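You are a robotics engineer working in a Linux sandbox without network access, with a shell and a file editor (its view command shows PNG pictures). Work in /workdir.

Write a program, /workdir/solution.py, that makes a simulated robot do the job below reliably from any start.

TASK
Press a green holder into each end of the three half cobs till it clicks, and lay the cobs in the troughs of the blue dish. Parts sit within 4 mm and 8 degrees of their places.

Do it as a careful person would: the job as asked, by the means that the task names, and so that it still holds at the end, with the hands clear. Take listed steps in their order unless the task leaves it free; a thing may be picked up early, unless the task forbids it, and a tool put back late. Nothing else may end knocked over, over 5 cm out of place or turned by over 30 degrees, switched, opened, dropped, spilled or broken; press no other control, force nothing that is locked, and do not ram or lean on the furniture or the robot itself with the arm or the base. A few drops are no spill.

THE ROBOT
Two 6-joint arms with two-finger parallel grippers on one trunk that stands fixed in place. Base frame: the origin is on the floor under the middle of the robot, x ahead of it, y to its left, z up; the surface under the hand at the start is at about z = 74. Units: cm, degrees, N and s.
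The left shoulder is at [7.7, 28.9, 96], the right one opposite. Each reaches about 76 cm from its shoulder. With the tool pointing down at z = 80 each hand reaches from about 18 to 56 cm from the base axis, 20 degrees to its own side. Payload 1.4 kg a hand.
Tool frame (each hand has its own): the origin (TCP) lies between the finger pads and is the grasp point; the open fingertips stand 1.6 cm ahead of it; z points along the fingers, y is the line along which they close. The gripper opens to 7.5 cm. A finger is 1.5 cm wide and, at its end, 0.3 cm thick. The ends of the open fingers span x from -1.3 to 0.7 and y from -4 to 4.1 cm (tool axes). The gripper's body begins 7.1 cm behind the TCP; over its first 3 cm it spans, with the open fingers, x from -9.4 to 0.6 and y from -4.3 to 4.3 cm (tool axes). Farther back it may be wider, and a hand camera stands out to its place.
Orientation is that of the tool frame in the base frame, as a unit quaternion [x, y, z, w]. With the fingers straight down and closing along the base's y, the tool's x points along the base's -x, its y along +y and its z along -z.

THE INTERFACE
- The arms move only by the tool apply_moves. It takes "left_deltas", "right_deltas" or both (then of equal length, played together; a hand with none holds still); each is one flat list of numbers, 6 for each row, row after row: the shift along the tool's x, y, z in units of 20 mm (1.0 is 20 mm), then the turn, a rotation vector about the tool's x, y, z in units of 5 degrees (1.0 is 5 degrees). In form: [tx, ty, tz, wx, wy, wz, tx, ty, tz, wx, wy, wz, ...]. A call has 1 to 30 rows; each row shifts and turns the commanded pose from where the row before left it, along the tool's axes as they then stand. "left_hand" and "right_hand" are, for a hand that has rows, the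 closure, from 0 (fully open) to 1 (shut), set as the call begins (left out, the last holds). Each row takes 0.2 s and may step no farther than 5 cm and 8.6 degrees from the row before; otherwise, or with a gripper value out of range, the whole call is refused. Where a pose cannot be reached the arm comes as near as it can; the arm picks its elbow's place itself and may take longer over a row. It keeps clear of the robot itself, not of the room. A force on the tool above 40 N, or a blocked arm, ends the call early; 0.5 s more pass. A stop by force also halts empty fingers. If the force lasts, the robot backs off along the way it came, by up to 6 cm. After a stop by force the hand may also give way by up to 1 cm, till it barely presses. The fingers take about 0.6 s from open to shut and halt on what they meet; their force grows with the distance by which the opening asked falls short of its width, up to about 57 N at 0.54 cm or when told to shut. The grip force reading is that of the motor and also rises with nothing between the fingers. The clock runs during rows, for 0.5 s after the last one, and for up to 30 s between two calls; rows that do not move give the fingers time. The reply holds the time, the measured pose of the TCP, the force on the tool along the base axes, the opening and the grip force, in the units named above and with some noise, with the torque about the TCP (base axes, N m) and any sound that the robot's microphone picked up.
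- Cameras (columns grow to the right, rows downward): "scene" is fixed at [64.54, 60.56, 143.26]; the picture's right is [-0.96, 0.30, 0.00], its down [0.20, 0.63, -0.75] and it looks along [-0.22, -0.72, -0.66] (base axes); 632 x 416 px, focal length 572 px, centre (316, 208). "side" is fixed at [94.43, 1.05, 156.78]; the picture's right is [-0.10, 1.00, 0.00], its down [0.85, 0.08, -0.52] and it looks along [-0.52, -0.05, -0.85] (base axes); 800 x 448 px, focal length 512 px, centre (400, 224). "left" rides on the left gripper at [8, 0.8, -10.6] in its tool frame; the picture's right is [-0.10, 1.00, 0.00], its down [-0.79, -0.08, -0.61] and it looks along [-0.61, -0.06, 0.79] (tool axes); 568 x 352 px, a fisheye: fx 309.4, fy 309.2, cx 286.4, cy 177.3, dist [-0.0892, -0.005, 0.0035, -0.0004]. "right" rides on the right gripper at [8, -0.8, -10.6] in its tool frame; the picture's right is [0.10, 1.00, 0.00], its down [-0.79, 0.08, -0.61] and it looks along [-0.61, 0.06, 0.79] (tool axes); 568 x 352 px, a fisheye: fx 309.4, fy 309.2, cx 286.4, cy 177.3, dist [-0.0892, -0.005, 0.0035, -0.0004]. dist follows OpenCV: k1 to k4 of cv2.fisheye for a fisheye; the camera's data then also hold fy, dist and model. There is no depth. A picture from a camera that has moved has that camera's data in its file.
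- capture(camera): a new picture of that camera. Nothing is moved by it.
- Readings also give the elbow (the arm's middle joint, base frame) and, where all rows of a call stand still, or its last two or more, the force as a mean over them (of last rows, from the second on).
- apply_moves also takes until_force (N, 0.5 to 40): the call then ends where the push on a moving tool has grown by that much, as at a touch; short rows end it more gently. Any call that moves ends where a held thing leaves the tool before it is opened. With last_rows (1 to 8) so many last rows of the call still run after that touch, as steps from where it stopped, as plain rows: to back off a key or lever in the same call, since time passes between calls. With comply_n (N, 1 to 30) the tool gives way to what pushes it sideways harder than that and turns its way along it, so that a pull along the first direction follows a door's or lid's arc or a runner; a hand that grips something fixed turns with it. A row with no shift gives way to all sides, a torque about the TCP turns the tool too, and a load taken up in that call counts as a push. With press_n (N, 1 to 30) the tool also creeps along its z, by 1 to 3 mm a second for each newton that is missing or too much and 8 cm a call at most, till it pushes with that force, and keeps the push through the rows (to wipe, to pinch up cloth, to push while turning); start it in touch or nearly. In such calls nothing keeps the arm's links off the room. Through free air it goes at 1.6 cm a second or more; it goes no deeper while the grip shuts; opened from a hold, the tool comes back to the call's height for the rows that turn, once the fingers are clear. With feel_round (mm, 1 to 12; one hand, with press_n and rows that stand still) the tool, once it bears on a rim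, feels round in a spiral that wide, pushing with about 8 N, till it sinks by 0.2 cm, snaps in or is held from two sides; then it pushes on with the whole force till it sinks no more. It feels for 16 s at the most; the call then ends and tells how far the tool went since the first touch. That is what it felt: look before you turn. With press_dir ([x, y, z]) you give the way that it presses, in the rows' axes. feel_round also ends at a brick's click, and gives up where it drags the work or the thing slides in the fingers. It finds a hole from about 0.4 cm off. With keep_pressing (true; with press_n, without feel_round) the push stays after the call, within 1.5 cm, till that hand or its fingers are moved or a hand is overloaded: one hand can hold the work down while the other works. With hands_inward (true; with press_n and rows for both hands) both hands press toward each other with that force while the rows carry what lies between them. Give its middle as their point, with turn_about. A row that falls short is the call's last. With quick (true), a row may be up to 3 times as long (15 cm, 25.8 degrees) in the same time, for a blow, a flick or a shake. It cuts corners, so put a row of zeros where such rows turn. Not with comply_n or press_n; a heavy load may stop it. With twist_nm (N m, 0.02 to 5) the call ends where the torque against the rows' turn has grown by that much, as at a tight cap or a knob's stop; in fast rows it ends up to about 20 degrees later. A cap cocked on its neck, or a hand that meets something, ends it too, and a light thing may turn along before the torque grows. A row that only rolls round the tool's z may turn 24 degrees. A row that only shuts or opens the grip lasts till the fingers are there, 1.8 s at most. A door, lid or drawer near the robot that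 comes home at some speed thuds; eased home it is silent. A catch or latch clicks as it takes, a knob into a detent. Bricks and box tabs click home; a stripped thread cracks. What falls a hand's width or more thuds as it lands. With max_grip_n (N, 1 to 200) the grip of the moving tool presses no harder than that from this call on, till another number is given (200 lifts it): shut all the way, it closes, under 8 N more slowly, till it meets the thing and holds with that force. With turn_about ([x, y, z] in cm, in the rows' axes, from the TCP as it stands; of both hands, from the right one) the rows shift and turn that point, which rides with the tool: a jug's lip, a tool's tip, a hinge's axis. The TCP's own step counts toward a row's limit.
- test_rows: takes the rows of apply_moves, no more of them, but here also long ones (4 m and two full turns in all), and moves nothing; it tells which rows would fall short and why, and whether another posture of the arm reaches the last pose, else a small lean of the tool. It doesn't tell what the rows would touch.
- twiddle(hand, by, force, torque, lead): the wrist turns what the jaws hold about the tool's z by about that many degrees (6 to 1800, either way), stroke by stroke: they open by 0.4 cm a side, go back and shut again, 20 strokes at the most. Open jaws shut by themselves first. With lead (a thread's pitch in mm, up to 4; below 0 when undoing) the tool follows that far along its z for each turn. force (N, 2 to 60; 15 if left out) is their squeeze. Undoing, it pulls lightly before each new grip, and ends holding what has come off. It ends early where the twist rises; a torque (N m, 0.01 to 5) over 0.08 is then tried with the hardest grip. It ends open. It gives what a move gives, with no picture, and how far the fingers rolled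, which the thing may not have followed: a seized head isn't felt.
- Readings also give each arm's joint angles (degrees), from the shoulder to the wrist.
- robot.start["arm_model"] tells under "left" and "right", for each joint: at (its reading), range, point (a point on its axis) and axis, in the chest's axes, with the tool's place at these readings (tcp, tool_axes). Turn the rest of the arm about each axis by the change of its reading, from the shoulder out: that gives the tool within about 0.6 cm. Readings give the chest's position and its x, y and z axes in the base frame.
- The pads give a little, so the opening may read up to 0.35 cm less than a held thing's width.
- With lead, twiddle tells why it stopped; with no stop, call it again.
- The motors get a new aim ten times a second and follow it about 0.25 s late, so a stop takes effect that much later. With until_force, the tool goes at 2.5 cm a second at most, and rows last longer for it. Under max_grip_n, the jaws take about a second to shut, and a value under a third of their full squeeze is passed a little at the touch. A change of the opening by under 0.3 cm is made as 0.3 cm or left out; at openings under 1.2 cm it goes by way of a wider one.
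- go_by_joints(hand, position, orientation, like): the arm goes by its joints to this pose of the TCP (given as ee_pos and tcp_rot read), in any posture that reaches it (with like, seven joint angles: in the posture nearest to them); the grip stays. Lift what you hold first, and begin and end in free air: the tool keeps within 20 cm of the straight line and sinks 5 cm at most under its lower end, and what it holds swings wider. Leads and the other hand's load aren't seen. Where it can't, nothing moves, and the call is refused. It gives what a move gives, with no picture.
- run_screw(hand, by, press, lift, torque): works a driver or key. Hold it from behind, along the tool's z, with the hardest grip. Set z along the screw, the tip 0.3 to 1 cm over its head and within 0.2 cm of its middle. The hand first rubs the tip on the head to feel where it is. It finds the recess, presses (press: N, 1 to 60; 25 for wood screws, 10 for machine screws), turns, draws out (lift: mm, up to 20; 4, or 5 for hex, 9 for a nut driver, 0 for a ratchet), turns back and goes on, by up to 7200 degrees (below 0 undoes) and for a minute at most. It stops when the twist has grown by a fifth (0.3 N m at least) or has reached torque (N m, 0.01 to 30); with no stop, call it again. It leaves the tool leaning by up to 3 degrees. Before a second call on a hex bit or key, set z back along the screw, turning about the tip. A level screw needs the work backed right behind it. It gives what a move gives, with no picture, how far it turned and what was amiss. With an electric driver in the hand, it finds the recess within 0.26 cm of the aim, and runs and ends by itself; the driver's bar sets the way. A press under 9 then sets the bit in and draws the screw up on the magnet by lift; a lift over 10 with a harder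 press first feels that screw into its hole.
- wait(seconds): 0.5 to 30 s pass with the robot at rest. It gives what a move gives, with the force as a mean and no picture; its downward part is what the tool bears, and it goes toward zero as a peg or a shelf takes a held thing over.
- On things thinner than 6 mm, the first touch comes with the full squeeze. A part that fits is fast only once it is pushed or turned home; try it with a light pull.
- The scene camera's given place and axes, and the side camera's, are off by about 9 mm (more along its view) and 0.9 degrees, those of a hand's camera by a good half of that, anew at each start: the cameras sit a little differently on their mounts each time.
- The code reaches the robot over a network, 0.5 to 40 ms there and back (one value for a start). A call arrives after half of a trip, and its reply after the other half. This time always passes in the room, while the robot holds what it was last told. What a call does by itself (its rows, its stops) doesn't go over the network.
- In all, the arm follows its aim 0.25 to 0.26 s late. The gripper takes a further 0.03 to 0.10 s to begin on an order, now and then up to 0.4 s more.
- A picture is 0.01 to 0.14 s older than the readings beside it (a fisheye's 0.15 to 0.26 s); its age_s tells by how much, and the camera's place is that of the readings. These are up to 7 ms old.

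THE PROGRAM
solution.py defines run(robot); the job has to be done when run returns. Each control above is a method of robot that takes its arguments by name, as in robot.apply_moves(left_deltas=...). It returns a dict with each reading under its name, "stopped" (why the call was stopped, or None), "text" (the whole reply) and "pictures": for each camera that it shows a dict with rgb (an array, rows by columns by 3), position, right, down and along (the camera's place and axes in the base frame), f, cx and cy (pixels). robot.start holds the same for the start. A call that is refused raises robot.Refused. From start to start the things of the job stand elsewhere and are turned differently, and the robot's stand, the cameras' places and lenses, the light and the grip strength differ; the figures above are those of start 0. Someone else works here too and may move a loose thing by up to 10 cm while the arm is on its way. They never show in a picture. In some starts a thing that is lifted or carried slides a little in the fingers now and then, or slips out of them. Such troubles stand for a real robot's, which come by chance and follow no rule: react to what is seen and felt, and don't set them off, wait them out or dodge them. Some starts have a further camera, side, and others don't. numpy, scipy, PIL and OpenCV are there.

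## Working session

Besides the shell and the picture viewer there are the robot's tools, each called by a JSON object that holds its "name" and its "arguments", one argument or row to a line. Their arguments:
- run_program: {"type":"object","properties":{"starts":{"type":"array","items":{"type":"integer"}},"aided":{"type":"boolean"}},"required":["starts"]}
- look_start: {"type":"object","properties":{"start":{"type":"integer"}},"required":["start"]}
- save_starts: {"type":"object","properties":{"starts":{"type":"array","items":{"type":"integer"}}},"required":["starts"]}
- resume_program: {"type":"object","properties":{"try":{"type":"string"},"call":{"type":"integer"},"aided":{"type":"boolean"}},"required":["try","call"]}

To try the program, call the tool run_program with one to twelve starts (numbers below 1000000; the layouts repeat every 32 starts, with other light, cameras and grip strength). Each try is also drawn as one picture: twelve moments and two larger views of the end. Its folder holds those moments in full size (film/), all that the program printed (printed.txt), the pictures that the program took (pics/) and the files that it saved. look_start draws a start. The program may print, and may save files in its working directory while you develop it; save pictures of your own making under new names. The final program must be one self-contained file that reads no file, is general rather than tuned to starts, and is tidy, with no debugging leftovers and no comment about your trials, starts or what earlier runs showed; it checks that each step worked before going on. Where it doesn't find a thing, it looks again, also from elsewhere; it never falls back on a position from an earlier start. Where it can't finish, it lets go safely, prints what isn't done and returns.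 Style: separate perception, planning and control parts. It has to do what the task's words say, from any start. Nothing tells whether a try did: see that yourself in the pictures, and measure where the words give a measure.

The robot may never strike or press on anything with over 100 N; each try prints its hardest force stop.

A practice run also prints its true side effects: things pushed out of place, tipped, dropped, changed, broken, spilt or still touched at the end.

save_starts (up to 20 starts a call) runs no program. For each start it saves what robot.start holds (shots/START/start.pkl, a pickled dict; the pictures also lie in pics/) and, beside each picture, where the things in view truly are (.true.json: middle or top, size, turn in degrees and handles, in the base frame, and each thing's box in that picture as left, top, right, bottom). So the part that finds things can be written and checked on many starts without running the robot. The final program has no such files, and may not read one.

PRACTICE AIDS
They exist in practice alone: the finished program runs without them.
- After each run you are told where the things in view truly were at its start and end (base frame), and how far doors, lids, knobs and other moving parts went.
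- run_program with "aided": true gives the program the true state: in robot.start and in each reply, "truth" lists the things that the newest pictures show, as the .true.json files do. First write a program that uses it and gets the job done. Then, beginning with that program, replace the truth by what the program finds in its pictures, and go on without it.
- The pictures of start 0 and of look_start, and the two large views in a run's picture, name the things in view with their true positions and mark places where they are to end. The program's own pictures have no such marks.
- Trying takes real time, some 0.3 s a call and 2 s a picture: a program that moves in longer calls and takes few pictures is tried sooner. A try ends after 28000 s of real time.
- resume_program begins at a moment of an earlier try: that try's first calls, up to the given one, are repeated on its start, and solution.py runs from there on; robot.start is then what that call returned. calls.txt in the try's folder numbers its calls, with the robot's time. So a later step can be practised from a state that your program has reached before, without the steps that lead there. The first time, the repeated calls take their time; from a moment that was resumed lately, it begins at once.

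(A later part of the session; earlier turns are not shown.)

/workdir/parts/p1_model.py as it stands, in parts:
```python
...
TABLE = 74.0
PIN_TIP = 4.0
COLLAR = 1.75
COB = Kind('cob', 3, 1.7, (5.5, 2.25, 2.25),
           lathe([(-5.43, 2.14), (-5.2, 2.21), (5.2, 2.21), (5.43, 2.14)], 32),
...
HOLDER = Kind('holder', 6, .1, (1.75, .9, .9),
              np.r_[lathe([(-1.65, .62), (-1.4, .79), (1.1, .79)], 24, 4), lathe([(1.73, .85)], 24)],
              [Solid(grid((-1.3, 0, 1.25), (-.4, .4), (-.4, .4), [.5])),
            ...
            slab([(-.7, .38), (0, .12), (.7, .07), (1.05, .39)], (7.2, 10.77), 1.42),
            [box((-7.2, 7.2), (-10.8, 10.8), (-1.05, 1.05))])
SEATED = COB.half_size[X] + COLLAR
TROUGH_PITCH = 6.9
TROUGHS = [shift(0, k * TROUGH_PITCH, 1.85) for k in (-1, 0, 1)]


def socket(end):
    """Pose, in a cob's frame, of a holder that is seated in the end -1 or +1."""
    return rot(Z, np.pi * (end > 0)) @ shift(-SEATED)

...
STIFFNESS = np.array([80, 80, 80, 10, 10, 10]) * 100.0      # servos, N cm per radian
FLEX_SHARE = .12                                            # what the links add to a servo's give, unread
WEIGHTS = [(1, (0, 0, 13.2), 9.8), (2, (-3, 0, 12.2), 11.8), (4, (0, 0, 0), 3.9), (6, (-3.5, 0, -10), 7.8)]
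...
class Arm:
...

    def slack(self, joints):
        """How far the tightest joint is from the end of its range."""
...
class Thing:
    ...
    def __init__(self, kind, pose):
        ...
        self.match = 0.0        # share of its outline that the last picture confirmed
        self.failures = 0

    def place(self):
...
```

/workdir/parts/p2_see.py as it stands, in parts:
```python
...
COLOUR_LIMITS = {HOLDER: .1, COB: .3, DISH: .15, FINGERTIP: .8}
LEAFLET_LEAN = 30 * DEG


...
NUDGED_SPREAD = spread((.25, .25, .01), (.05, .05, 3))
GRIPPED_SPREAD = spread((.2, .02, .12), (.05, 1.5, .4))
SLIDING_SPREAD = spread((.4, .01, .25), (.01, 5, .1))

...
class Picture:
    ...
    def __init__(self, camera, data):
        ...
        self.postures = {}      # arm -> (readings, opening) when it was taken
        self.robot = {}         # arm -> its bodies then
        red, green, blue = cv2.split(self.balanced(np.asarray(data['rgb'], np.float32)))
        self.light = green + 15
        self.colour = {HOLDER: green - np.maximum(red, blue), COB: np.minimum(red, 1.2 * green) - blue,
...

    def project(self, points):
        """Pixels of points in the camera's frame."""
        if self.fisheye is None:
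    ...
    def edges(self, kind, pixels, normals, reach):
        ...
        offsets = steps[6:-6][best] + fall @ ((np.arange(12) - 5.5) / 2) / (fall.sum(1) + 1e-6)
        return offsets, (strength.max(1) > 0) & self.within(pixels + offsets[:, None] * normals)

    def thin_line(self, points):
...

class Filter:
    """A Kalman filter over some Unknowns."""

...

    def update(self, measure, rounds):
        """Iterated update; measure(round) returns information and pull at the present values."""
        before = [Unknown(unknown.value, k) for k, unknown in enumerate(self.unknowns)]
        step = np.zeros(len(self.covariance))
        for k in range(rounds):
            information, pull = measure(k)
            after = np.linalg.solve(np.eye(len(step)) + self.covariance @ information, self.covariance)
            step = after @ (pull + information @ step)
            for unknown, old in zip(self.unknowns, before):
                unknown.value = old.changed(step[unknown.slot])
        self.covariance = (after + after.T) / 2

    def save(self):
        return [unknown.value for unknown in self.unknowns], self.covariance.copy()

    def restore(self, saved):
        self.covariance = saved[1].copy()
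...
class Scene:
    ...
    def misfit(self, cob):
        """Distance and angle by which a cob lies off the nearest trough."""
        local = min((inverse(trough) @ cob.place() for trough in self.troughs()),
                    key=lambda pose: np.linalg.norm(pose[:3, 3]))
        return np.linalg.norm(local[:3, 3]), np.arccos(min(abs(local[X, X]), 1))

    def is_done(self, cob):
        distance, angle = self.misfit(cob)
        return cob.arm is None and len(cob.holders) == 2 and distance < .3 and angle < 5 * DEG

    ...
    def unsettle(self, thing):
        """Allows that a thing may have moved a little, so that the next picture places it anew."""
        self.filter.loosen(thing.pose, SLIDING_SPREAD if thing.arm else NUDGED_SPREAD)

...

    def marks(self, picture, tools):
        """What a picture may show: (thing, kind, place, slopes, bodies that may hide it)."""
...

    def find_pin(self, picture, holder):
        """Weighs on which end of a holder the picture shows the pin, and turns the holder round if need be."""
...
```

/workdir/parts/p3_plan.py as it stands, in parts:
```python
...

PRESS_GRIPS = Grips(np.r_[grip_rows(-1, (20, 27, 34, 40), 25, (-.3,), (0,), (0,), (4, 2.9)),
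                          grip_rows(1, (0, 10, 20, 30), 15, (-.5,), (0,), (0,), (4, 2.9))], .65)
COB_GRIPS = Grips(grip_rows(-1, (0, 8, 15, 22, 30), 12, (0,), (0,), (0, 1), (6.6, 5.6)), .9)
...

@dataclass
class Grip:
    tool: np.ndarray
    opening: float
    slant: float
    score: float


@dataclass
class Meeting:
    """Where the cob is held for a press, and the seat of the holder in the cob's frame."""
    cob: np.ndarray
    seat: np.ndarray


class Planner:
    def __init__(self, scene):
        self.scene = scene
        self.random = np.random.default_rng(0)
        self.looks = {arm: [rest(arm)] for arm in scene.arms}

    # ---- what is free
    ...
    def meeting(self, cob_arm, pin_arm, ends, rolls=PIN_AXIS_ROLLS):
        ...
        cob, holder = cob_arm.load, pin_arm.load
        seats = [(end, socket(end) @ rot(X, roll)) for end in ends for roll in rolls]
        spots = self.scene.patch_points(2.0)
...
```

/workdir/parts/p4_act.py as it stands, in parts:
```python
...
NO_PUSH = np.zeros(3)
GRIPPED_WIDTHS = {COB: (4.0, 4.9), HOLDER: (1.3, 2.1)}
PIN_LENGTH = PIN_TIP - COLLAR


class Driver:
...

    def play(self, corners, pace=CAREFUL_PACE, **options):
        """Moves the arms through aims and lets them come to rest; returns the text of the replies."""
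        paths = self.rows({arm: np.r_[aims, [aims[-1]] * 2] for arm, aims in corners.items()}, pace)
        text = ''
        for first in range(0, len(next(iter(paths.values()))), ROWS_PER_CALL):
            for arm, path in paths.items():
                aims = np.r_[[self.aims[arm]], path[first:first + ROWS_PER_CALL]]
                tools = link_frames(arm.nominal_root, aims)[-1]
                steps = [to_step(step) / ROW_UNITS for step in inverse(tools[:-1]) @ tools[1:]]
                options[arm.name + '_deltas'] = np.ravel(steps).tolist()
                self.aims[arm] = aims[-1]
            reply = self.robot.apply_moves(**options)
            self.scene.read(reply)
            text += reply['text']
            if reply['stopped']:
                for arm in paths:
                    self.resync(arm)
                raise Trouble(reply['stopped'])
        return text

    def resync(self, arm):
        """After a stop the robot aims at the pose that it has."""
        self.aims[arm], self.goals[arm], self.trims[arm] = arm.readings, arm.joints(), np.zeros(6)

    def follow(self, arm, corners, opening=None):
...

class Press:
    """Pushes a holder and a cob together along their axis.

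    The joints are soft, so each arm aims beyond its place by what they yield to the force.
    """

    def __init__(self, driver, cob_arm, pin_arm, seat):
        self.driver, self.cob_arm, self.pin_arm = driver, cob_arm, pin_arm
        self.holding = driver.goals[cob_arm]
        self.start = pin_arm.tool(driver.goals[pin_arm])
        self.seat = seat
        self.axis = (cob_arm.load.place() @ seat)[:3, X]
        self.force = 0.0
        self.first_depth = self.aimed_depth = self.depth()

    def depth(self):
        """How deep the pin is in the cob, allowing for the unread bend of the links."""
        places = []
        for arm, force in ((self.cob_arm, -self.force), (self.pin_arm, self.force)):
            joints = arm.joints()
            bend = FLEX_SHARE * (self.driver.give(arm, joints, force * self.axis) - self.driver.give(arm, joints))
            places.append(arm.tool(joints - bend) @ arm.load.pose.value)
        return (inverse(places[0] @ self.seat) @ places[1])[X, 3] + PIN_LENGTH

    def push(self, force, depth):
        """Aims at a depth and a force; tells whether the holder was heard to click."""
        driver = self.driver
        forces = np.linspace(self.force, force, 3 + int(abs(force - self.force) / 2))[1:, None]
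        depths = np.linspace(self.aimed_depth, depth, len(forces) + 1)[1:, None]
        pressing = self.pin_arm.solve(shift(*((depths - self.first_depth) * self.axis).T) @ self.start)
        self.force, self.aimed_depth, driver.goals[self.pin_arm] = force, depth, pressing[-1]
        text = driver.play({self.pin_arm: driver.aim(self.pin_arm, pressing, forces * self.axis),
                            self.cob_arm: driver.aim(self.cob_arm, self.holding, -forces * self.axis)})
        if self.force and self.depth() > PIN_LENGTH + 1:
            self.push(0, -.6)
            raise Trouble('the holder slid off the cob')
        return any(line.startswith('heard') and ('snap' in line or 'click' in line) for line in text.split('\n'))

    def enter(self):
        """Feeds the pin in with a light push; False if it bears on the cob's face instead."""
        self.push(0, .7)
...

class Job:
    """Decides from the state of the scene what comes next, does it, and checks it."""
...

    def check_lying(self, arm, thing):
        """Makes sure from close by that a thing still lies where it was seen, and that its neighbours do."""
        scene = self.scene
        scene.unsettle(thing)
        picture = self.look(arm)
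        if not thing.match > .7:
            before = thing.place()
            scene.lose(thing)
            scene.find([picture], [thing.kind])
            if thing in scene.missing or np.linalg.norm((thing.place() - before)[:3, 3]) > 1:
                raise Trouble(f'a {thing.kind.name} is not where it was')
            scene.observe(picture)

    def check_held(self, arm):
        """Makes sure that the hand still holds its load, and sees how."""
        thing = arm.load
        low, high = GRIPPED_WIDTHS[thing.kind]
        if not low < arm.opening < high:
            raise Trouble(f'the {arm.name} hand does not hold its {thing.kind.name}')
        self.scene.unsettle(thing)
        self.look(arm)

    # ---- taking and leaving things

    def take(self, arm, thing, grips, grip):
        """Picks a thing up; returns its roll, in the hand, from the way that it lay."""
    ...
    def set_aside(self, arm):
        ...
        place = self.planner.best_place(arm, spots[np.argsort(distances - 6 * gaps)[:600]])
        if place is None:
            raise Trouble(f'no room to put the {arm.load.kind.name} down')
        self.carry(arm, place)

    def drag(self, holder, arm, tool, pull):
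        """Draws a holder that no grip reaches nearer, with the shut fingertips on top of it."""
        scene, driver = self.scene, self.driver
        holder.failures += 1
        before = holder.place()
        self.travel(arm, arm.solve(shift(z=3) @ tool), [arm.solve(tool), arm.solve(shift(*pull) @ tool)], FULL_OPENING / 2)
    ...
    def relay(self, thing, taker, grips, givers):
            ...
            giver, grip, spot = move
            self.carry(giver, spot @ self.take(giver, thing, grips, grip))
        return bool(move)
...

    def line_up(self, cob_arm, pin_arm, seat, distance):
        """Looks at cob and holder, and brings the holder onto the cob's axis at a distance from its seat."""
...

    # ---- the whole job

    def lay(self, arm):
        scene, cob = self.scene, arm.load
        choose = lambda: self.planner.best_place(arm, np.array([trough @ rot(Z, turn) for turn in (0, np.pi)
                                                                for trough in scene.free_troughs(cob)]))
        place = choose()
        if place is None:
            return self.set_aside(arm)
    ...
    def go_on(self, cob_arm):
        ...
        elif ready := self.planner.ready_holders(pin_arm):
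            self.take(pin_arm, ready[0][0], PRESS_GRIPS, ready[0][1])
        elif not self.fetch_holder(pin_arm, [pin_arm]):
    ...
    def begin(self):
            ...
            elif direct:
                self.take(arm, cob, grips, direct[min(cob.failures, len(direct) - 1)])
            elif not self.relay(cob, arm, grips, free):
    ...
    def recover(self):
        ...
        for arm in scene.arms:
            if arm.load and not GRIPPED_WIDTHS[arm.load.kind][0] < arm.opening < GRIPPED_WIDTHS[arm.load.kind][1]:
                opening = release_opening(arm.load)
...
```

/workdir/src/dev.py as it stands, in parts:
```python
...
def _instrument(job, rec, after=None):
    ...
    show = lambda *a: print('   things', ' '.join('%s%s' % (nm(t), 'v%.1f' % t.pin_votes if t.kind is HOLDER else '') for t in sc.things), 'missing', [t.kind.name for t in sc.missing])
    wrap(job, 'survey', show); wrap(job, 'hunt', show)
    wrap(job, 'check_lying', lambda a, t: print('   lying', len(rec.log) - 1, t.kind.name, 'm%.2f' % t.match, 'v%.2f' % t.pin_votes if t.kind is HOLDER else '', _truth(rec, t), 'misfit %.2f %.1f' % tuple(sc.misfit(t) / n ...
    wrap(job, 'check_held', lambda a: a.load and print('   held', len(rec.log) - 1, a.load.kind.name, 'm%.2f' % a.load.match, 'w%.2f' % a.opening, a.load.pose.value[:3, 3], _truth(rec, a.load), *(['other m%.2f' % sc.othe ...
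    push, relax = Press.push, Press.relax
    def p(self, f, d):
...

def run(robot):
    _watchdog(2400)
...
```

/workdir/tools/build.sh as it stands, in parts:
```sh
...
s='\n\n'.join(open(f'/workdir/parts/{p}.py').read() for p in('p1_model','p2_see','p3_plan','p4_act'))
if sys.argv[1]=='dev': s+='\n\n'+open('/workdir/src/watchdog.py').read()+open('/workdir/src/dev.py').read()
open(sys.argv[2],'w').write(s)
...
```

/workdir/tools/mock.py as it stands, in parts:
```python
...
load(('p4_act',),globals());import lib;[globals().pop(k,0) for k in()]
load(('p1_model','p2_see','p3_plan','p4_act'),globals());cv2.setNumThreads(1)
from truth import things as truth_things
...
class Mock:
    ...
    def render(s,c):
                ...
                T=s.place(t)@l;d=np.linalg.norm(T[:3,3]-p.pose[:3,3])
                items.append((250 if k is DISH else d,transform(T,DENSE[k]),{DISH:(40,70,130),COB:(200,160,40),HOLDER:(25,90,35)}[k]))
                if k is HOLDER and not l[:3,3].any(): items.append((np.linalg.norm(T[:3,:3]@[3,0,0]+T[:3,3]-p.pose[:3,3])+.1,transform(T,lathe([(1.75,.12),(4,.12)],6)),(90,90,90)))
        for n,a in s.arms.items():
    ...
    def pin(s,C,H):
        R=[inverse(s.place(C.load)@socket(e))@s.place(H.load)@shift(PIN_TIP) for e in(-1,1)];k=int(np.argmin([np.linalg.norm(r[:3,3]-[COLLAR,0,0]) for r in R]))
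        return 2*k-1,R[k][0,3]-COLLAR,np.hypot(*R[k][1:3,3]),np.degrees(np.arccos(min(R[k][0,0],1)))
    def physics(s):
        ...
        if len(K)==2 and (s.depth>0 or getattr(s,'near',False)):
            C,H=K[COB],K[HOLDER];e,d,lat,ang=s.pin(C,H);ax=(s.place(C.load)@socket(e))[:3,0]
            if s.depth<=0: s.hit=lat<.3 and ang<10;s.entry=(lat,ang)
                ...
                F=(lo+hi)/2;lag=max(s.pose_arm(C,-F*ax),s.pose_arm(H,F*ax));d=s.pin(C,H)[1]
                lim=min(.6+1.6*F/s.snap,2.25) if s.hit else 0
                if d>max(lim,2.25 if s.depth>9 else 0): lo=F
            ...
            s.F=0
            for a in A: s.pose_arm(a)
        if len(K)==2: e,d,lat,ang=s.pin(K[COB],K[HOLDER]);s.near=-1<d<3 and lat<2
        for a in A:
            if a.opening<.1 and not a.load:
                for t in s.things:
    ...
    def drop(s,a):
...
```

```bash
cd /workdir && cat > /tmp/ed.py <<'E'
import sys
def edit(path,pairs):
    s=open(path).read()
    for a,b in pairs:
        assert s.count(a)==1,(path,s.count(a),a[:80])
        s=s.replace(a,b)
    open(path,'w').write(s)
def between(path,start,end,new):
    s=open(path).read();assert s.count(start)==1,(start,s.count(start));i=s.index(start);j=s.index(end,i+1) if end else len(s)
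    open(path,'w').write(s[:i]+new+s[j:])
P1,P2,P3,P4=['/workdir/parts/%s.py'%p for p in('p1_model','p2_see','p3_plan','p4_act')]
E
cp /tmp/ed.py tools/ed.py; cp -r parts /workdir/src/parts_v1
cat > /tmp/e1.py <<'E'
import sys;sys.path.insert(0,'/workdir/tools')
from ed import *
edit(P1,[("PIN_TIP = 4.0\nCOLLAR = 1.75\n","PIN_TIP = 4.0           # ahead of the middle of a holder's handle\nPIN_DEPTH = 2.15        # of a seated pin in the cob\n"),
("np.r_[lathe([(-1.65, .62), (-1.4, .79), (1.1, .79)], 24, 4), lathe([(1.73, .85)], 24)],","lathe([(-1.77, .68), (-1.57, .86), (1.6, .88), (1.71, .83)], 24, 3.3),"),
("[box((-7.2, 7.2), (-10.8, 10.8), (-1.05, 1.05))])\nSEATED = COB.half_size[X] + COLLAR\nTROUGH_PITCH = 6.9\nTROUGHS = [shift(0, k * TROUGH_PITCH, 1.85) for k in (-1, 0, 1)]",
 "[box((-7.2, 7.2), (-10.8, 10.8), (-1.05, .75))])\nTROUGH_PITCH = 6.55\nTROUGHS = [shift(0, k * TROUGH_PITCH, 1.95) for k in (-1, 0, 1)]\nSEATED = shift(PIN_DEPTH - PIN_TIP)     # a seated holder, from the mouth of its hole"),
('''def socket(end):
    """Pose, in a cob's frame, of a holder that is seated in the end -1 or +1."""
    return rot(Z, np.pi * (end > 0)) @ shift(-SEATED)''','''def mouth(end):
    """Pose, in a cob's frame, of the hole in the end -1 or +1; its x points inward."""
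    return rot(Z, np.pi * (end > 0)) @ shift(-COB.half_size[X])'''),
("FLEX_SHARE = .12  ","FLEX_SHARE = .06  "),
("        self.failures = 0\n","        self.failures = 0       # steps with it that went wrong\n        self.layings = 0        # of a cob: how often it was laid in a trough\n")])
edit(P2,[("LEAFLET_LEAN = 30 * DEG\n","FRINGES = {HOLDER: .63, COB: 0, DISH: 0, FINGERTIP: 0}             # pixels by which the colour ends short of the edge\nROUGHNESS = {HOLDER: .06, COB: .14, DISH: 0, FINGERTIP: 0}          # cm by which kernels and ribs leave the outline\nLEAFLET_LEAN = 30 * DEG\n"),
("SLIDING_SPREAD = spread((.4, .01, .25), (.01, 5, .1))","SLIDING_SPREAD = spread((.3, .01, .45), (.01, 8, .1))"),
("GRIPPED_SPREAD = spread((.2, .02, .12), (.05, 1.5, .4))","GRIPPED_SPREAD = spread((.12, .02, .1), (.05, .7, .4))"),
("        return offsets, (strength.max(1) > 0) & self.within(pixels + offsets[:, None] * normals)\n",
'''        return offsets + FRINGES[kind], (strength.max(1) > 0) & self.within(pixels + offsets[:, None] * normals)

    def dark_spot(self, face):
        """Pixel of the hole near the origin of a cob's end face, which is this pose's y-z plane; None if there is none."""
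        cell, steps = .04, np.arange(-45, 46)
        across = np.stack(np.broadcast_arrays(0, steps[:, None], steps), -1) * cell
        light = sample(self.light, self.pixels(transform(face, across)))
        smooth = cv2.GaussianBlur(light, None, .06 / cell)
        ring = np.array([np.roll(smooth, way.round().astype(int), (0, 1)) for way in lathe([(0, .45 / cell)], 8)[:, 1:]])
        around = np.minimum(np.sort(ring, 0)[2], np.maximum(ring[:4], ring[4:]).min(0))
        ratio = np.where(np.linalg.norm(across, axis=-1) < 1.2, smooth / around, 1)
        best = np.unravel_index(ratio.argmin(), ratio.shape)
        if ratio[best] > .55:
            return None
        dark = np.maximum((smooth[best] + 2 * around[best]) / 3 - light, 0) * (np.linalg.norm(across - across[best], axis=-1) < .3)
        return self.pixels(transform(face, np.tensordot(dark, across)[None] / dark.sum()))[0]

    def gradients(self, points):
        """How the pixels of points (n, 3) change as these move along the base's axes: (n, 3, 2)."""
        return (self.pixels(points[:, None] + 1e-3 * np.eye(3)) - self.pixels(points)[:, None]) * 1e3
'''),
('''        return cob.arm is None and len(cob.holders) == 2 and distance < .3 and angle < 5 * DEG''',
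 '''        return cob.arm is None and len(cob.holders) == 2 and distance < .22 + .06 * cob.layings and angle < 5 * DEG'''),
('''        return np.linalg.norm(local[:3, 3]), np.arccos''','''        return np.linalg.norm(local[:3, 3] * (1, .6, .4)), np.arccos'''),
('''        """Distance and angle by which a cob lies off the nearest trough."""''','''        """Distance and angle by which a cob lies off the nearest trough, which by itself centres it sideways."""'''),
('''        """Allows that a thing may have moved a little, so that the next picture places it anew."""
        self.filter.loosen(thing.pose, SLIDING_SPREAD if thing.arm else NUDGED_SPREAD)''',
'''        """Allows that a lying thing may have moved a little, so that the next picture places it anew."""
        self.filter.loosen(thing.pose, NUDGED_SPREAD)'''),
])
between(P2,"    def marks(self, picture, tools):","    def find_pin(",'''    def screen(self, picture, placed, thing, skip=None):
        """The bodies that may hide a part of a thing: robot and other parts, but not the hand that holds it close."""
        bodies = [body for arm, some in picture.robot.items() if not (arm is thing.arm and arm.name == picture.camera)
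                  for body in some]
        return bodies + [(kind.solids[0], placed[other][0] @ local) for other in self.things if other is not self.dish
                         for k, (kind, local) in enumerate(other.parts()) if (other, k) != (thing, skip)]

    def marks(self, picture, tools):
        """The outlines that a picture may show: (thing, kind, place, slopes, bodies that may hide it)."""
        placed = self.placed(tools)
        for thing, (place, slopes) in placed.items():
            for k, (kind, local) in enumerate(thing.parts()[:1 if picture.is_close_up(thing) else None]):
                yield thing, kind, place @ local, slopes, self.screen(picture, placed, thing, k)
        for arm, (_, opening) in picture.postures.items():
            if arm.name == picture.camera and not arm.load and opening > 2.5:
                for side in (-1, 1):
                    place = tools[arm.name][0] @ shift(y=side * opening / 2) @ np.diag([1., side, 1, 1])
                    yield None, FINGERTIP, place, tools[arm.name][1], []

    def find_holes(self, picture):
        """(cob, end, pixel) for the open holes of held cobs that the picture shows from near by."""
        placed = self.placed(self.place_robot(picture)[1])
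        eye, holes = picture.pose[:3, 3], []
        for cob, end in itertools.product([thing for thing in placed if thing.arm and thing.kind is COB], (-1, 1)):
            face = placed[cob][0] @ mouth(end)
            point, ray = face[None, :3, 3], face[:3, 3] - eye
            if (end not in cob.holders and np.linalg.norm(ray) < 30 and unit(ray) @ face[:3, X] > .4
                    and picture.within(picture.pixels(point))[0]
                    and not hidden(eye, point, self.screen(picture, placed, cob, 0), 0)[0]):
                holes.append((cob, end, picture.dark_spot(face)))
        return [hole for hole in holes if hole[2] is not None]

    def trace(self, picture, kind, place, slopes, screen, shrink):
        """Finds a thing's edges near its expected outline; None if too little of that is in view."""
        contour = picture.contour(kind, place)
        if contour is None:
            return None
        local, pixels, normals, length = contour
        points = transform(place, local)
        visible = picture.within(pixels) & on_outline(kind, local)
        if visible.sum() >= 4:
            visible[visible] = ~hidden(picture.pose[:3, 3], points[visible], screen, .12 if shrink < .3 else .3)
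        if visible.sum() < 4:
            return None
        points, pixels, normals = points[visible], pixels[visible], normals[visible]
        gradient = (picture.gradients(points) * normals[:, None]).sum(-1)
        rows = np.c_[gradient, np.cross(points, gradient)] @ slopes
        tolerance = max(1.5, ROUGHNESS[kind] * np.linalg.norm(gradient, axis=1).mean())
        doubt = np.sqrt(((rows @ self.filter.covariance) * rows).sum(1).max())
        reach = round(max(2 * tolerance, shrink * min(3 * doubt, .1 * length, 40)))
        offsets, found = picture.edges(kind, pixels, normals, reach)
        receding = gradient @ (place[:3, 3] - picture.pose[:3, 3])
        return Edges(rows[found], offsets[found], receding[found], reach, len(points),
                     (abs(offsets[found]) < tolerance).sum())

    def age(self, picture):
        """The play in a joint is another one the farther the arm has moved since the last picture."""
        for arm, (readings, _) in picture.postures.items():
            keep = np.exp(-np.linalg.norm(readings - self.seen_at[arm]) / .5)
            arm.play.value = arm.play.value * keep
            self.filter.loosen(arm.play, PLAY_SPREAD * np.sqrt(1.01 - keep ** 2), keep)
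            self.seen_at[arm] = readings

    def evidence(self, picture, holes, shrink, tally, doubted):
        """Yields (rows, weights, offsets) of what a picture shows, and tallies the edges matched for each thing."""
        (_, camera_slopes), tools = self.place_robot(picture)
        tally.clear()
        for thing, kind, place, slopes, screen in self.marks(picture, tools):
            edges = self.trace(picture, kind, place, slopes - camera_slopes, screen, shrink)
            if edges:
                tally[thing] = tally.get(thing, 0) + np.array([edges.matched, edges.visible])
                if thing not in doubted and len(edges.offsets) >= 4:
                    yield edges.rows, edges.weights(picture.is_close_up(thing)), edges.offsets
        placed = self.placed(tools)
        for cob, end, pixel in holes:
            place, slopes = placed[cob]
            point = (place @ mouth(end))[None, :3, 3]
            gradient = picture.gradients(point)[0].T
            yield (np.c_[gradient, np.cross(point, gradient)] @ (slopes - camera_slopes),
                   np.eye(2) / (HOLE_NOISE * np.linalg.norm(gradient[0])) ** 2, pixel - picture.pixels(point)[0])

    def observe(self, picture):
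        """Refines everything by a picture, and notes which things it confirms."""
        self.age(picture)
        holes, tally, doubted = self.find_holes(picture), {}, set()
        saved = self.filter.save()
        for _ in range(2):
            self.filter.restore(saved)
            self.filter.update(lambda shrink: self.evidence(picture, holes, shrink, tally, doubted), SHRINKING)
            wrong = {thing for thing, (matched, visible) in tally.items() if matched < .4 * visible and thing}
            if wrong <= doubted:
                break
            doubted |= wrong
        self.place_robot(picture)
        picture.holes = {end for _, end, _ in holes}
        for thing in self.things:
            matched, visible = tally.get(thing, (0, 0))
            thing.match = matched / visible if visible >= 8 else np.nan
            if thing.match > .55:
                thing.misses = 0
                if thing.kind is HOLDER and thing.arm is None:
                    self.find_pin(picture, thing)
            elif thing.match < .3:
                thing.misses += 1

    def observe_load(self, picture, thing):
        """The same, but gives up the known place of a thing in the hand if it has clearly slid."""
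        self.age(picture)
        saved, before = self.filter.save(), thing.pose.value
        self.filter.loosen(thing.pose, SLIDING_SPREAD)
        self.observe(picture)
        slide = to_step(inverse(before) @ thing.pose.value)
        if np.linalg.norm(slide[:3]) < .2 and np.linalg.norm(slide[3:]) < 4 * DEG:
            self.filter.restore(saved)
            self.observe(picture)

''')
between(P2,"    def update(self, measure, rounds):","    def save(self)",'''    def update(self, measure, rounds):
        """Iterated update; measure(round) yields (rows, weights, offsets) at the present values."""
        before = [Unknown(unknown.value, k) for k, unknown in enumerate(self.unknowns)]
        step = np.zeros(len(self.covariance))
        for setting in rounds:
            information, pull = np.zeros_like(self.covariance), np.zeros_like(step)
            for rows, weights, offsets in measure(setting):
                information += rows.T @ weights @ rows
                pull += rows.T @ weights @ offsets
            after = np.linalg.solve(np.eye(len(step)) + self.covariance @ information, self.covariance)
            step = after @ (pull + information @ step)
            for unknown, old in zip(self.unknowns, before):
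                unknown.value = old.changed(step[unknown.slot])
        self.covariance = (after + after.T) / 2

''')
edit(P2,[("class Filter:\n",'''@dataclass
class Edges:
    """The edges found round one outline."""
    rows: np.ndarray        # how their expected places change with the unknowns
    offsets: np.ndarray     # found less expected, in pixels
    receding: np.ndarray    # how they change if the thing moves away from the camera
    reach: int
    visible: int
    matched: int

    def weights(self, close_up):
        """Blur and light make a whole outline look a little larger or smaller; up close its size tells no distance."""
        weights = np.diag(1 / (((self.reach / 4) ** 2 + self.offsets ** 2) * .3 * max(1, len(self.offsets) / 12)))
        for mode in (np.full(len(self.offsets), .3), self.receding * close_up):
            weighted = weights @ mode
            weights = weights - np.outer(weighted, weighted) / (mode @ weighted + 1)
        return weights


class Filter:
'''),
("        self.robot = {}         # arm -> its bodies then\n","        self.robot = {}         # arm -> its bodies then\n        self.holes = set()      # the ends of the held cob whose holes it shows\n"),
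("    def project(self, points):\n",'''    def is_close_up(self, thing):
        """Whether the thing is held in the hand that took the picture."""
        return bool(thing and thing.arm and thing.arm.name == self.camera)

    def project(self, points):
'''),
('''if not (arm is thing.arm and arm.name == picture.camera)
                  for body in some]''','''for body in some
                  if not (arm is thing.arm and picture.is_close_up(thing))]'''),
("LEAFLET_LEAN = 30 * DEG\n","HOLE_NOISE = .04\nSHRINKING = (1, 1, .5, .25, .1, 0)                                  # of the search for edges, round by round\nLEAFLET_LEAN = 30 * DEG\n"),
])
edit(P3,[('''PRESS_GRIPS = Grips(np.r_[grip_rows(-1, (20, 27, 34, 40), 25, (-.3,), (0,), (0,), (4, 2.9)),
                          grip_rows(1, (0, 10, 20, 30), 15, (-.5,), (0,), (0,), (4, 2.9))], .65)''',
'''# For pressing, the pin points away from the hand's camera, which then sees the hole just beyond it.
PRESS_GRIPS = Grips(grip_rows(-1, (13, 20, 27, 34, 40), 23, (-.3,), (0,), (0,), (4, 2.9)), .65)'''),
("socket(end) @ rot(X, roll)","mouth(end) @ SEATED @ rot(X, roll)")])
between(P4,"class Press:","class Job:",'''class Press:
    """Pushes a holder and a cob together along their axis.

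    The joints are soft, so each arm aims beyond its place by what they yield to the force.
    Places of the pin's tip are given from the mouth of the hole, with x pointing into it.
    """

    def __init__(self, driver, cob_arm, pin_arm, seat):
        self.driver, self.cob_arm, self.pin_arm = driver, cob_arm, pin_arm
        self.mouth = seat @ inverse(SEATED)
        self.axes = (cob_arm.load.place() @ self.mouth)[:3, :3]
        self.holding, self.start = driver.goals[cob_arm], pin_arm.tool(driver.goals[pin_arm])
        self.force, self.clicked = 0.0, False
        self.first = self.aimed = self.tip()

    def tip(self):
        """Where the tip is, allowing for the unread bend of the links."""
        places = []
        for arm, force in ((self.cob_arm, -self.force), (self.pin_arm, self.force)):
            joints = arm.joints()
            bend = self.driver.give(arm, joints, force * self.axes[:, X]) - self.driver.give(arm, joints)
            places.append(arm.tool(joints - FLEX_SHARE * bend) @ arm.load.pose.value)
        return (inverse(places[0] @ self.mouth) @ places[1] @ shift(PIN_TIP))[:3, 3]

    def push(self, force, tip):
        """Aims at a force and a place of the tip; returns where that has got to."""
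        driver = self.driver
        count = 3 + int(abs(force - self.force) / 2)
        pushes = np.linspace(self.force, force, count)[1:, None] * self.axes[:, X]
        moves = (np.linspace(self.aimed, tip, count)[1:] - self.first) @ self.axes.T
        pressing = self.pin_arm.solve(shift(*moves.T) @ self.start)
        self.force, self.aimed, driver.goals[self.pin_arm] = force, np.array(tip), pressing[-1]
        heard = driver.play({self.pin_arm: driver.aim(self.pin_arm, pressing, pushes),
                             self.cob_arm: driver.aim(self.cob_arm, self.holding, -pushes)})
        self.clicked |= 'snap' in heard or 'click' in heard
        return self.tip()

    def touch(self, offset):
        """Steps the tip onto the cob along the camera's line of sight, on which errors of distance do not matter."""
        camera = self.pin_arm.tool() @ self.driver.scene.cameras[self.pin_arm.name].value
        sight = ((self.pin_arm.load.place() @ shift(PIN_TIP))[:3, 3] - camera[:3, 3]) @ self.axes
        sight /= max(sight[X], np.linalg.norm(sight) * .7)
        trim = np.zeros(3)
        for depth in np.arange(-.9, 1, .3):
            tip = self.push(0, offset + depth * sight + trim)
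            if depth > 0 and tip[X] < depth - .5:
                break
            trim += (offset + tip[X] * sight - tip) * (0, 1, 1)
        return tip

    def advance(self, force, origin):
        """Pushes on along the axis through a point."""
        tip = self.push(force, (np.clip(self.tip()[X] + .15, origin[X], PIN_DEPTH + .5), *origin[1:]))
        if tip[X] > PIN_DEPTH + 1.3 or np.linalg.norm((tip - origin)[1:]) > .9 + force / 40:
            raise Trouble('the holder slid off the cob')
        return tip

    def enter(self, offset, most_force):
        """Feeds the pin in with a light push; False, with the pin drawn back, if it bears on the cob's face instead."""
        touched = self.touch(offset)
        for force in range(2, most_force + 1, 2):
            if self.advance(force, touched)[X] > touched[X] + .6 or self.clicked:
                return True
        self.push(0, touched)
        return self.push(0, touched - (CLOSE_GAP, 0, 0))[X] > touched[X] - .3

    def drive_home(self):
        entered = self.tip()
        while not self.clicked and self.force < PRESS_FORCE + 2:
            self.advance(self.force + 2, entered)
        self.push(0, self.tip())
        self.push(0, self.tip())

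    def withdraw(self):
        """Draws the pin clear, pulling if the hole holds it; False if it sits fast."""
        stuck = self.push(0, self.tip())
        clear = (min(stuck[X], 0) - CLOSE_GAP, *stuck[1:])
        for force in range(0, -13, -2):
            if self.push(force, clear)[X] < clear[X] + .7:
                self.push(0, clear)
                return True
        self.push(0, stuck)
        return False


''')
between(P4,"    def line_up(self","    # ---- the whole job",'''    def line_up(self, cob_arm, pin_arm, seat):
        """Looks at cob and holder, and brings the pin onto the cob's axis, close before the hole."""
        for arm in (cob_arm, pin_arm):
            self.check_held(arm)
        target = cob_arm.load.place() @ seat @ shift(-PIN_DEPTH - CLOSE_GAP)
        self.driver.line(pin_arm, target @ inverse(pin_arm.load.pose.value))

    def insert(self, cob_arm, pin_arm, seat):
        """Finds the hole and presses the holder home; if that fails, the pin is drawn clear again."""
        self.line_up(cob_arm, pin_arm, seat)
        for offset in POKES:
            self.line_up(cob_arm, pin_arm, seat)
            press = Press(self.driver, cob_arm, pin_arm, seat)
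            try:
                if not press.enter(offset, 12 if pin_arm.load.failures > 1 else 8):
                    continue
                press.drive_home()
            except Trouble as trouble:
                print('Trouble:', trouble)
                if not (cob_arm.holds() and pin_arm.holds()):
                    return False
                press = press.taken_over()
            return press.clicked or not press.withdraw()
        return False

    def press(self, cob_arm, pin_arm):
        scene, driver = self.scene, self.driver
        cob, holder = cob_arm.load, pin_arm.load
        holder.failures += 1
        found = self.planner.meeting(cob_arm, pin_arm, [end for end in (-1, 1) if end not in cob.holders])
        if found is None:
            return self.set_aside(pin_arm if holder.failures < 3 else cob_arm)
        end, meeting = found
        apart = lambda: cob.place() @ meeting.seat @ shift(-STANDOFF) @ inverse(holder.pose.value)
        self.travel(cob_arm, cob_arm.solve(meeting.cob @ inverse(cob.pose.value)))
        way = self.planner.route(pin_arm, pin_arm.solve(apart()))
        if way is None:
            raise Trouble('no free way to the cob')
        driver.follow(pin_arm, way[1:])
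        seated = self.insert(cob_arm, pin_arm, meeting.seat)
        if seated:
            scene.join(cob, end, meeting.seat, pin_arm)
            driver.grip(pin_arm, 3.2)
        driver.line(pin_arm, apart())
        if not seated:
            raise Trouble('the holder did not click in')

''')
edit(P4,[("GRIPPED_WIDTHS = {COB: (4.0, 4.9), HOLDER: (1.3, 2.1)}\nPIN_LENGTH = PIN_TIP - COLLAR\n","CLOSE_GAP = 1.3                         # between pin and cob for the last look\nPOKES = np.array([(0, 0, 0), (0, 0, 0), (0, 0, .3), (0, 0, -.3), (0, .3, 0), (0, -.3, 0)])\n"),
("    def touch(self, offset):",'''    def taken_over(self):
        """The same press, begun anew from where the arms stand after a trouble."""
        if self.driver.goals[self.cob_arm] is self.holding:
            return self
        press = Press(self.driver, self.cob_arm, self.pin_arm, self.mouth @ SEATED)
        press.clicked = self.clicked
        return press

    def touch(self, offset):'''),
('''        low, high = GRIPPED_WIDTHS[thing.kind]
        if not low < arm.opening < high:
            raise Trouble(f'the {arm.name} hand does not hold its {thing.kind.name}')
        self.scene.unsettle(thing)
        self.look(arm)
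''','''        if not arm.holds():
            raise Trouble(f'the {arm.name} hand does not hold its {thing.kind.name}')
        self.scene.observe_load(self.driver.capture(arm.name), thing)
'''),
("arm.load and not GRIPPED_WIDTHS[arm.load.kind][0] < arm.opening < GRIPPED_WIDTHS[arm.load.kind][1]:","arm.load and not arm.holds():"),
("    def take(self, arm, thing, grips, grip):","    def take(self, arm, thing, grip):"),
("self.take(giver, thing, grips, grip)","self.take(giver, thing, grip)"),
("self.take(pin_arm, ready[0][0], PRESS_GRIPS, ready[0][1])","self.take(pin_arm, *ready[0])"),
("self.take(arm, cob, grips, direct","self.take(arm, cob, direct"),
])
between(P4,"    def play(self, corners","    def resync(",'''    def play(self, corners, pace=CAREFUL_PACE, **options):
        """Moves the arms through aims and lets them come to rest; returns what was heard."""
        paths = self.rows({arm: np.r_[aims, [aims[-1]] * 2] for arm, aims in corners.items()}, pace)
        count = len(next(iter(paths.values())))
        paths = {arm: paths.get(arm, np.tile(self.aims[arm], (count, 1))) for arm in self.scene.arms}
        heard = ''
        for first in range(0, count, ROWS_PER_CALL):
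            for arm, path in paths.items():
                aims = np.r_[[self.aims[arm]], path[first:first + ROWS_PER_CALL]]
                tools = link_frames(arm.nominal_root, aims)[-1]
                steps = [to_step(step) / ROW_UNITS for step in inverse(tools[:-1]) @ tools[1:]]
                options[arm.name + '_deltas'] = np.round(steps, 9).ravel().tolist()
                self.aims[arm] = aims[-1]
            reply = self.robot.apply_moves(**options)
            self.scene.read(reply)
            heard += ''.join(line for line in reply['text'].split('\\n') if line.startswith('heard'))
            if reply['stopped']:
                for arm in paths:
                    self.resync(arm)
                raise Trouble(reply['stopped'])
        return heard

''')
edit(P1,[("    def slack(self, joints):",'''    def holds(self):
        """Whether the fingers stand as wide as the load is."""
        return abs(self.opening + .08 - 2 * self.load.kind.half_size[Y]) < .45

    def slack(self, joints):''')])
edit(P4,[('''        if place is None:
            return self.set_aside(arm)
        local = inverse(scene.dish.place()) @ place
        self.hover(arm, place @ inverse(cob.pose.value))
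        scene.unsettle(cob)
        self.check_lying(arm, scene.dish)
        self.check_held(arm)
''','''        if place is None:
            cob.failures += 1
            return self.set_aside(arm)
        local = inverse(scene.dish.place()) @ place
        self.hover(arm, place @ inverse(cob.pose.value))
        self.check_held(arm)
        self.check_lying(arm, scene.dish)
        cob.layings += 1
'''),
('''        choose = lambda: self.planner.best_place(arm, np.array([trough @ rot(Z, turn) for turn in (0, np.pi)
                                                                for trough in scene.free_troughs(cob)]))
        place = choose()
''','''        place = self.planner.best_place(arm, np.array([trough @ rot(Z, turn) for turn in (0, np.pi)
                                                       for trough in scene.free_troughs(cob)]))
''')])
between(P4,"    def check_lying(self","    def check_held(",'''    def check_lying(self, arm, thing):
        """Makes sure from close by that a thing still lies where it was seen."""
        scene = self.scene
        scene.unsettle(thing)
        pictures, matches = [], []
        for camera in [arm.name] + scene.fixed * (thing is scene.dish):
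            pictures.append(self.driver.capture(camera))
            scene.observe(pictures[-1])
            matches.append(thing.match)
        if not (all(not match < .5 for match in matches) if thing is scene.dish else matches[0] > .7):
            before = thing.place()
            scene.lose(thing)
            scene.find(pictures, [thing.kind])
            if thing in scene.missing or np.linalg.norm((thing.place() - before)[:3, 3]) > 1:
                raise Trouble(f'a {thing.kind.name} is not where it was')
            scene.observe(pictures[0])

''')
# tools
edit('/workdir/tools/mock.py',[("socket(s.end)@rot","mouth(s.end)@SEATED@rot"),
("R=[inverse(s.place(C.load)@socket(e))@s.place(H.load)@shift(PIN_TIP) for e in(-1,1)];k=int(np.argmin([np.linalg.norm(r[:3,3]-[COLLAR,0,0]) for r in R]))","R=[inverse(s.place(C.load)@mouth(e))@s.place(H.load)@shift(PIN_TIP) for e in(-1,1)];k=int(np.argmin([np.linalg.norm(r[:3,3]) for r in R]))"),
("R[k][0,3]-COLLAR","R[k][0,3]"),("(s.place(C.load)@socket(e))[:3,0]","(s.place(C.load)@mouth(e))[:3,0]"),
("lim=min(.6+1.6*F/s.snap,2.25) if","lim=min(.5+max(F-3,0)*.5,1.6 if F<s.snap else 2.25) if"),
("                if k is HOLDER and not l[:3,3].any():","""                if k is COB:
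                    for e in(-1,1):
                        M=T@mouth(e)
                        if (M[:3,3]-p.pose[:3,3])@M[:3,0]>0: items+=[(d-.001,transform(M,lathe([(0,1.35)],16)),(190,175,130)),(d-.002,transform(M,lathe([(0,.2)],12)),(30,25,10))]
                if k is HOLDER and not l[:3,3].any():"""),
("transform(T,DENSE[k]),{","transform(T,DENSE[k]*(1-(k is HOLDER)*.63*d/p.focal[0]/np.array([1.75,.87,.87]))),{"),
])
between('/workdir/src/dev.py',"    push, relax = Press.push","def run(robot)",'''    push = Press.push
    def p(self, f, d):
        r = push(self, f, d); TR.append('%.0f:%.2f' % (f, r[0]) + ('(%.1f,%.1f)' % tuple(r[1:]) if np.hypot(*r[1:]) > .15 or f == 0 else '')); return r
    Press.push = p; TR = []
    def flush(*a):
        if TR: print('   push', *TR); TR.clear()
    lu = job.line_up
    job.line_up = lambda *a: (flush(), lu(*a))
    wrap(job, 'insert', flush, False)
    fh = sc.find_holes
    def holes(pic):
        r = fh(pic); job.hole = [(px - pic.pixels((c.place() @ mouth(e))[None, :3, 3])[0]).round(1) for c, e, px in r] if getattr(job, 'hp', None) is not pic else job.hole; job.hp = pic; return r
    sc.find_holes = holes


''')
edit('/workdir/src/dev.py',[("a.load.pose.value[:3, 3], _truth(rec, a.load),","a.load.pose.value[[0, 2], 3], 't%.1f' % np.degrees(np.arcsin(a.load.pose.value[2, 0])), _truth(rec, a.load), 'hole', *job.hole,"),
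("    wrap(job, 'survey', show);","    at = sc.attach\n    def attach(t, a): at(t, a); print('   attach', t.pose.value[[0, 2], 3], 't%.1f' % np.degrees(np.arcsin(t.pose.value[2, 0])))\n    sc.attach = attach\n    wrap(job, 'survey', show);")])
E
python3 /tmp/e1.py && cd tools && timeout 500 python3 mock.py 7 13
```

```text
7 FAIL [(2, 0.41), (2, 0.37), (2, 0.39)] calls 456 pics 169 t 820 cpu 64 {'re': 6, 'dr': 1} {'dish': (-0.55, 'ta402')} [] {}
13 OK calls 346 pics 105 t 698 cpu 60 {'re': 6, 'hu': 1} {} [] {}
```

```bash
cd /workdir && python3 - <<'E'
import sys;sys.path.insert(0,'/workdir/tools')
from ed import *
edit('/workdir/tools/mock.py',[("            for a in A: s.pose_arm(a)\n","""            for a in A:
                s.pose_arm(a)
                if a.load:
                    l=inverse(s.dish.place())@s.place(a.load);low=TABLE+a.load.kind.half_size[2]+.75*(abs(l[0,3])<7 and abs(l[1,3])<11)
                    for F in np.arange(.1,4,.1):
                        if s.place(a.load)[2,3]>low-.01: break
                        s.pose_arm(a,-F*UP)
""")])
E
tools/build.sh dev; python3 -c "import ast;ast.parse(open('/workdir/solution.py').read())"
```

```text
(no output)
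```

{"name": "run_program", "arguments": {
  "starts": [7,13],
  "aided": true
}}

```text
start 7: the program ran to its end; ended at 621 s after 417 calls; force stops 0; side effects: none; picture: runs/015_start7/film.png
truly, at the start (base frame, cm): corn dish middle [53.3, -1.4, 75.0], turned -126.0 degrees; half corn cob middle [56.1, 24.7, 76.2], turned 39.0 degrees; half corn cob middle [37.3, 8.0, 76.2], turned -126.0 degrees; half corn cob middle [28.7, -4.8, 76.2], turned -94.0 degrees; corn holder middle [63.4, 14.4, 74.9], turned -93.0 degrees; corn holder middle [62.1, 7.0, 74.9], turned -60.0 degrees; corn holder middle [68.2, 9.8, 74.9], turned -133.0 degrees; corn holder middle [37.5, -10.9, 74.9], turned -13.0 degrees; corn holder middle [47.2, -14.5, 74.9], turned 1.0 degrees; corn holder middle [37.5, -22.7, 74.9], turned 78.0 degrees; crooked bamboo piece middle [19.6, -20.4, 75.0], turned -45.0 degrees; zigzag bamboo piece middle [27.8, -29.9, 75.0], turned -133.0 degrees; tee bamboo piece middle [17.0, -32.2, 75.0], turned -47.0 degrees; thick bamboo piece middle [25.1, -40.4, 75.0], turned 41.0 degrees; leaflet middle [66.3, -22.3, 87.3], turned -134.0 degrees
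truly, at the end (base frame, cm): corn dish middle [53.3, -1.4, 75.0], turned -126.0 degrees; half corn cob middle [55.7, 16.3, 76.3], turned -1.0 degrees; half corn cob middle [53.3, -1.3, 77.0], turned -126.0 degrees; half corn cob middle [58.6, -5.4, 76.9], turned -126.0 degrees; corn holder middle [62.3, -0.4, 76.9], turned 144.0 degrees; corn holder middle [49.5, 16.4, 76.2], turned 89.0 degrees; corn holder middle [61.4, 12.4, 75.1], turned -44.0 degrees; corn holder middle [49.7, -6.3, 76.9], turned -36.0 degrees; corn holder middle [54.9, -10.4, 76.9], turned -36.0 degrees; corn holder middle [57.0, 3.8, 76.9], turned 144.0 degrees; zigzag bamboo piece middle [27.8, -29.9, 75.0], turned -133.0 degrees; thick bamboo piece middle [25.1, -40.4, 75.0], turned 41.0 degrees; tee bamboo piece middle [17.0, -32.2, 75.0], turned -47.0 degrees; crooked bamboo piece middle [19.6, -20.4, 75.0], turned -45.0 degrees; leaflet middle [26.6, -63.4, 87.3], turned -135.0 degrees; iron frame middle [11.0, -47.7, 74.9], turned -135.0 degrees
cpu 33 snaps 5 ['Trouble: a holder is not where it was', 'Trouble: a holder is not where it was', 'Trouble: a holder is not where it was', 'Trouble: a holder is not where it was', 'Not done: only 2 of 3 cobs are in their troughs.']

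start 13: the program ran to its end; ended at 813 s after 527 calls; force stops 0; side effects: none; picture: runs/015_start13/film.png
truly, at the start (base frame, cm): corn dish middle [38.0, 39.7, 75.0], turned -92.0 degrees; half corn cob middle [24.4, 60.1, 76.2], turned 179.0 degrees; half corn cob middle [21.4, 48.3, 76.2], turned -73.0 degrees; half corn cob middle [25.5, 24.1, 76.2], turned 73.0 degrees; corn holder middle [36.4, 63.1, 74.9], turned -41.0 degrees; corn holder middle [38.8, 53.5, 74.9], turned -53.0 degrees; corn holder middle [49.2, 62.3, 74.9], turned -123.0 degrees; corn holder middle [39.5, 26.5, 74.9], turned 25.0 degrees; corn holder middle [40.1, 12.9, 74.9], turned 57.0 degrees; corn holder middle [46.9, 23.7, 74.9], turned 76.0 degrees; crooked bamboo piece middle [28.3, 4.4, 75.0], turned 0.0 degrees; hooked bamboo piece middle [24.3, -4.5, 75.0], turned -86.0 degrees; tee bamboo piece middle [34.8, -5.8, 75.0], turned -2.0 degrees; zigzag bamboo piece middle [40.8, 3.5, 75.0], turned -88.0 degrees; long bamboo piece middle [27.1, -14.8, 75.0], turned -87.0 degrees; thick bamboo piece middle [46.3, -5.8, 75.0], turned 86.0 degrees
truly, at the end (base frame, cm): corn dish middle [38.0, 39.7, 75.0], turned -92.0 degrees; half corn cob middle [37.9, 39.7, 76.9], turned -92.0 degrees; half corn cob middle [31.4, 40.0, 76.9], turned -92.0 degrees; half corn cob middle [44.6, 39.3, 76.9], turned 88.0 degrees; corn holder middle [31.3, 33.8, 76.9], turned 178.0 degrees; corn holder middle [37.7, 33.5, 76.9], turned 178.0 degrees; corn holder middle [31.6, 46.2, 76.9], turned 178.0 degrees; corn holder middle [44.4, 33.1, 76.9], turned 178.0 degrees; corn holder middle [44.8, 45.5, 76.9], turned 178.0 degrees; corn holder middle [38.1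, 45.9, 76.9], turned 178.0 degrees; stepped bamboo piece middle [33.8, -36.2, 75.0], turned -93.0 degrees; square bamboo piece middle [26.0, -28.2, 75.0], turned -82.0 degrees; iron frame middle [41.5, -21.0, 74.9], turned -90.0 degrees; notched bamboo piece middle [45.8, -36.2, 75.0], turned 3.0 degrees; long bamboo piece middle [27.1, -14.8, 75.0], turned -87.0 degrees; leaflet middle [61.7, 33.7, 87.3], turned -91.0 degrees
cpu 38 snaps 6 ['Trouble: stopped in row 7 (left hand): the held thing left the tool; t', 'Done.']
```

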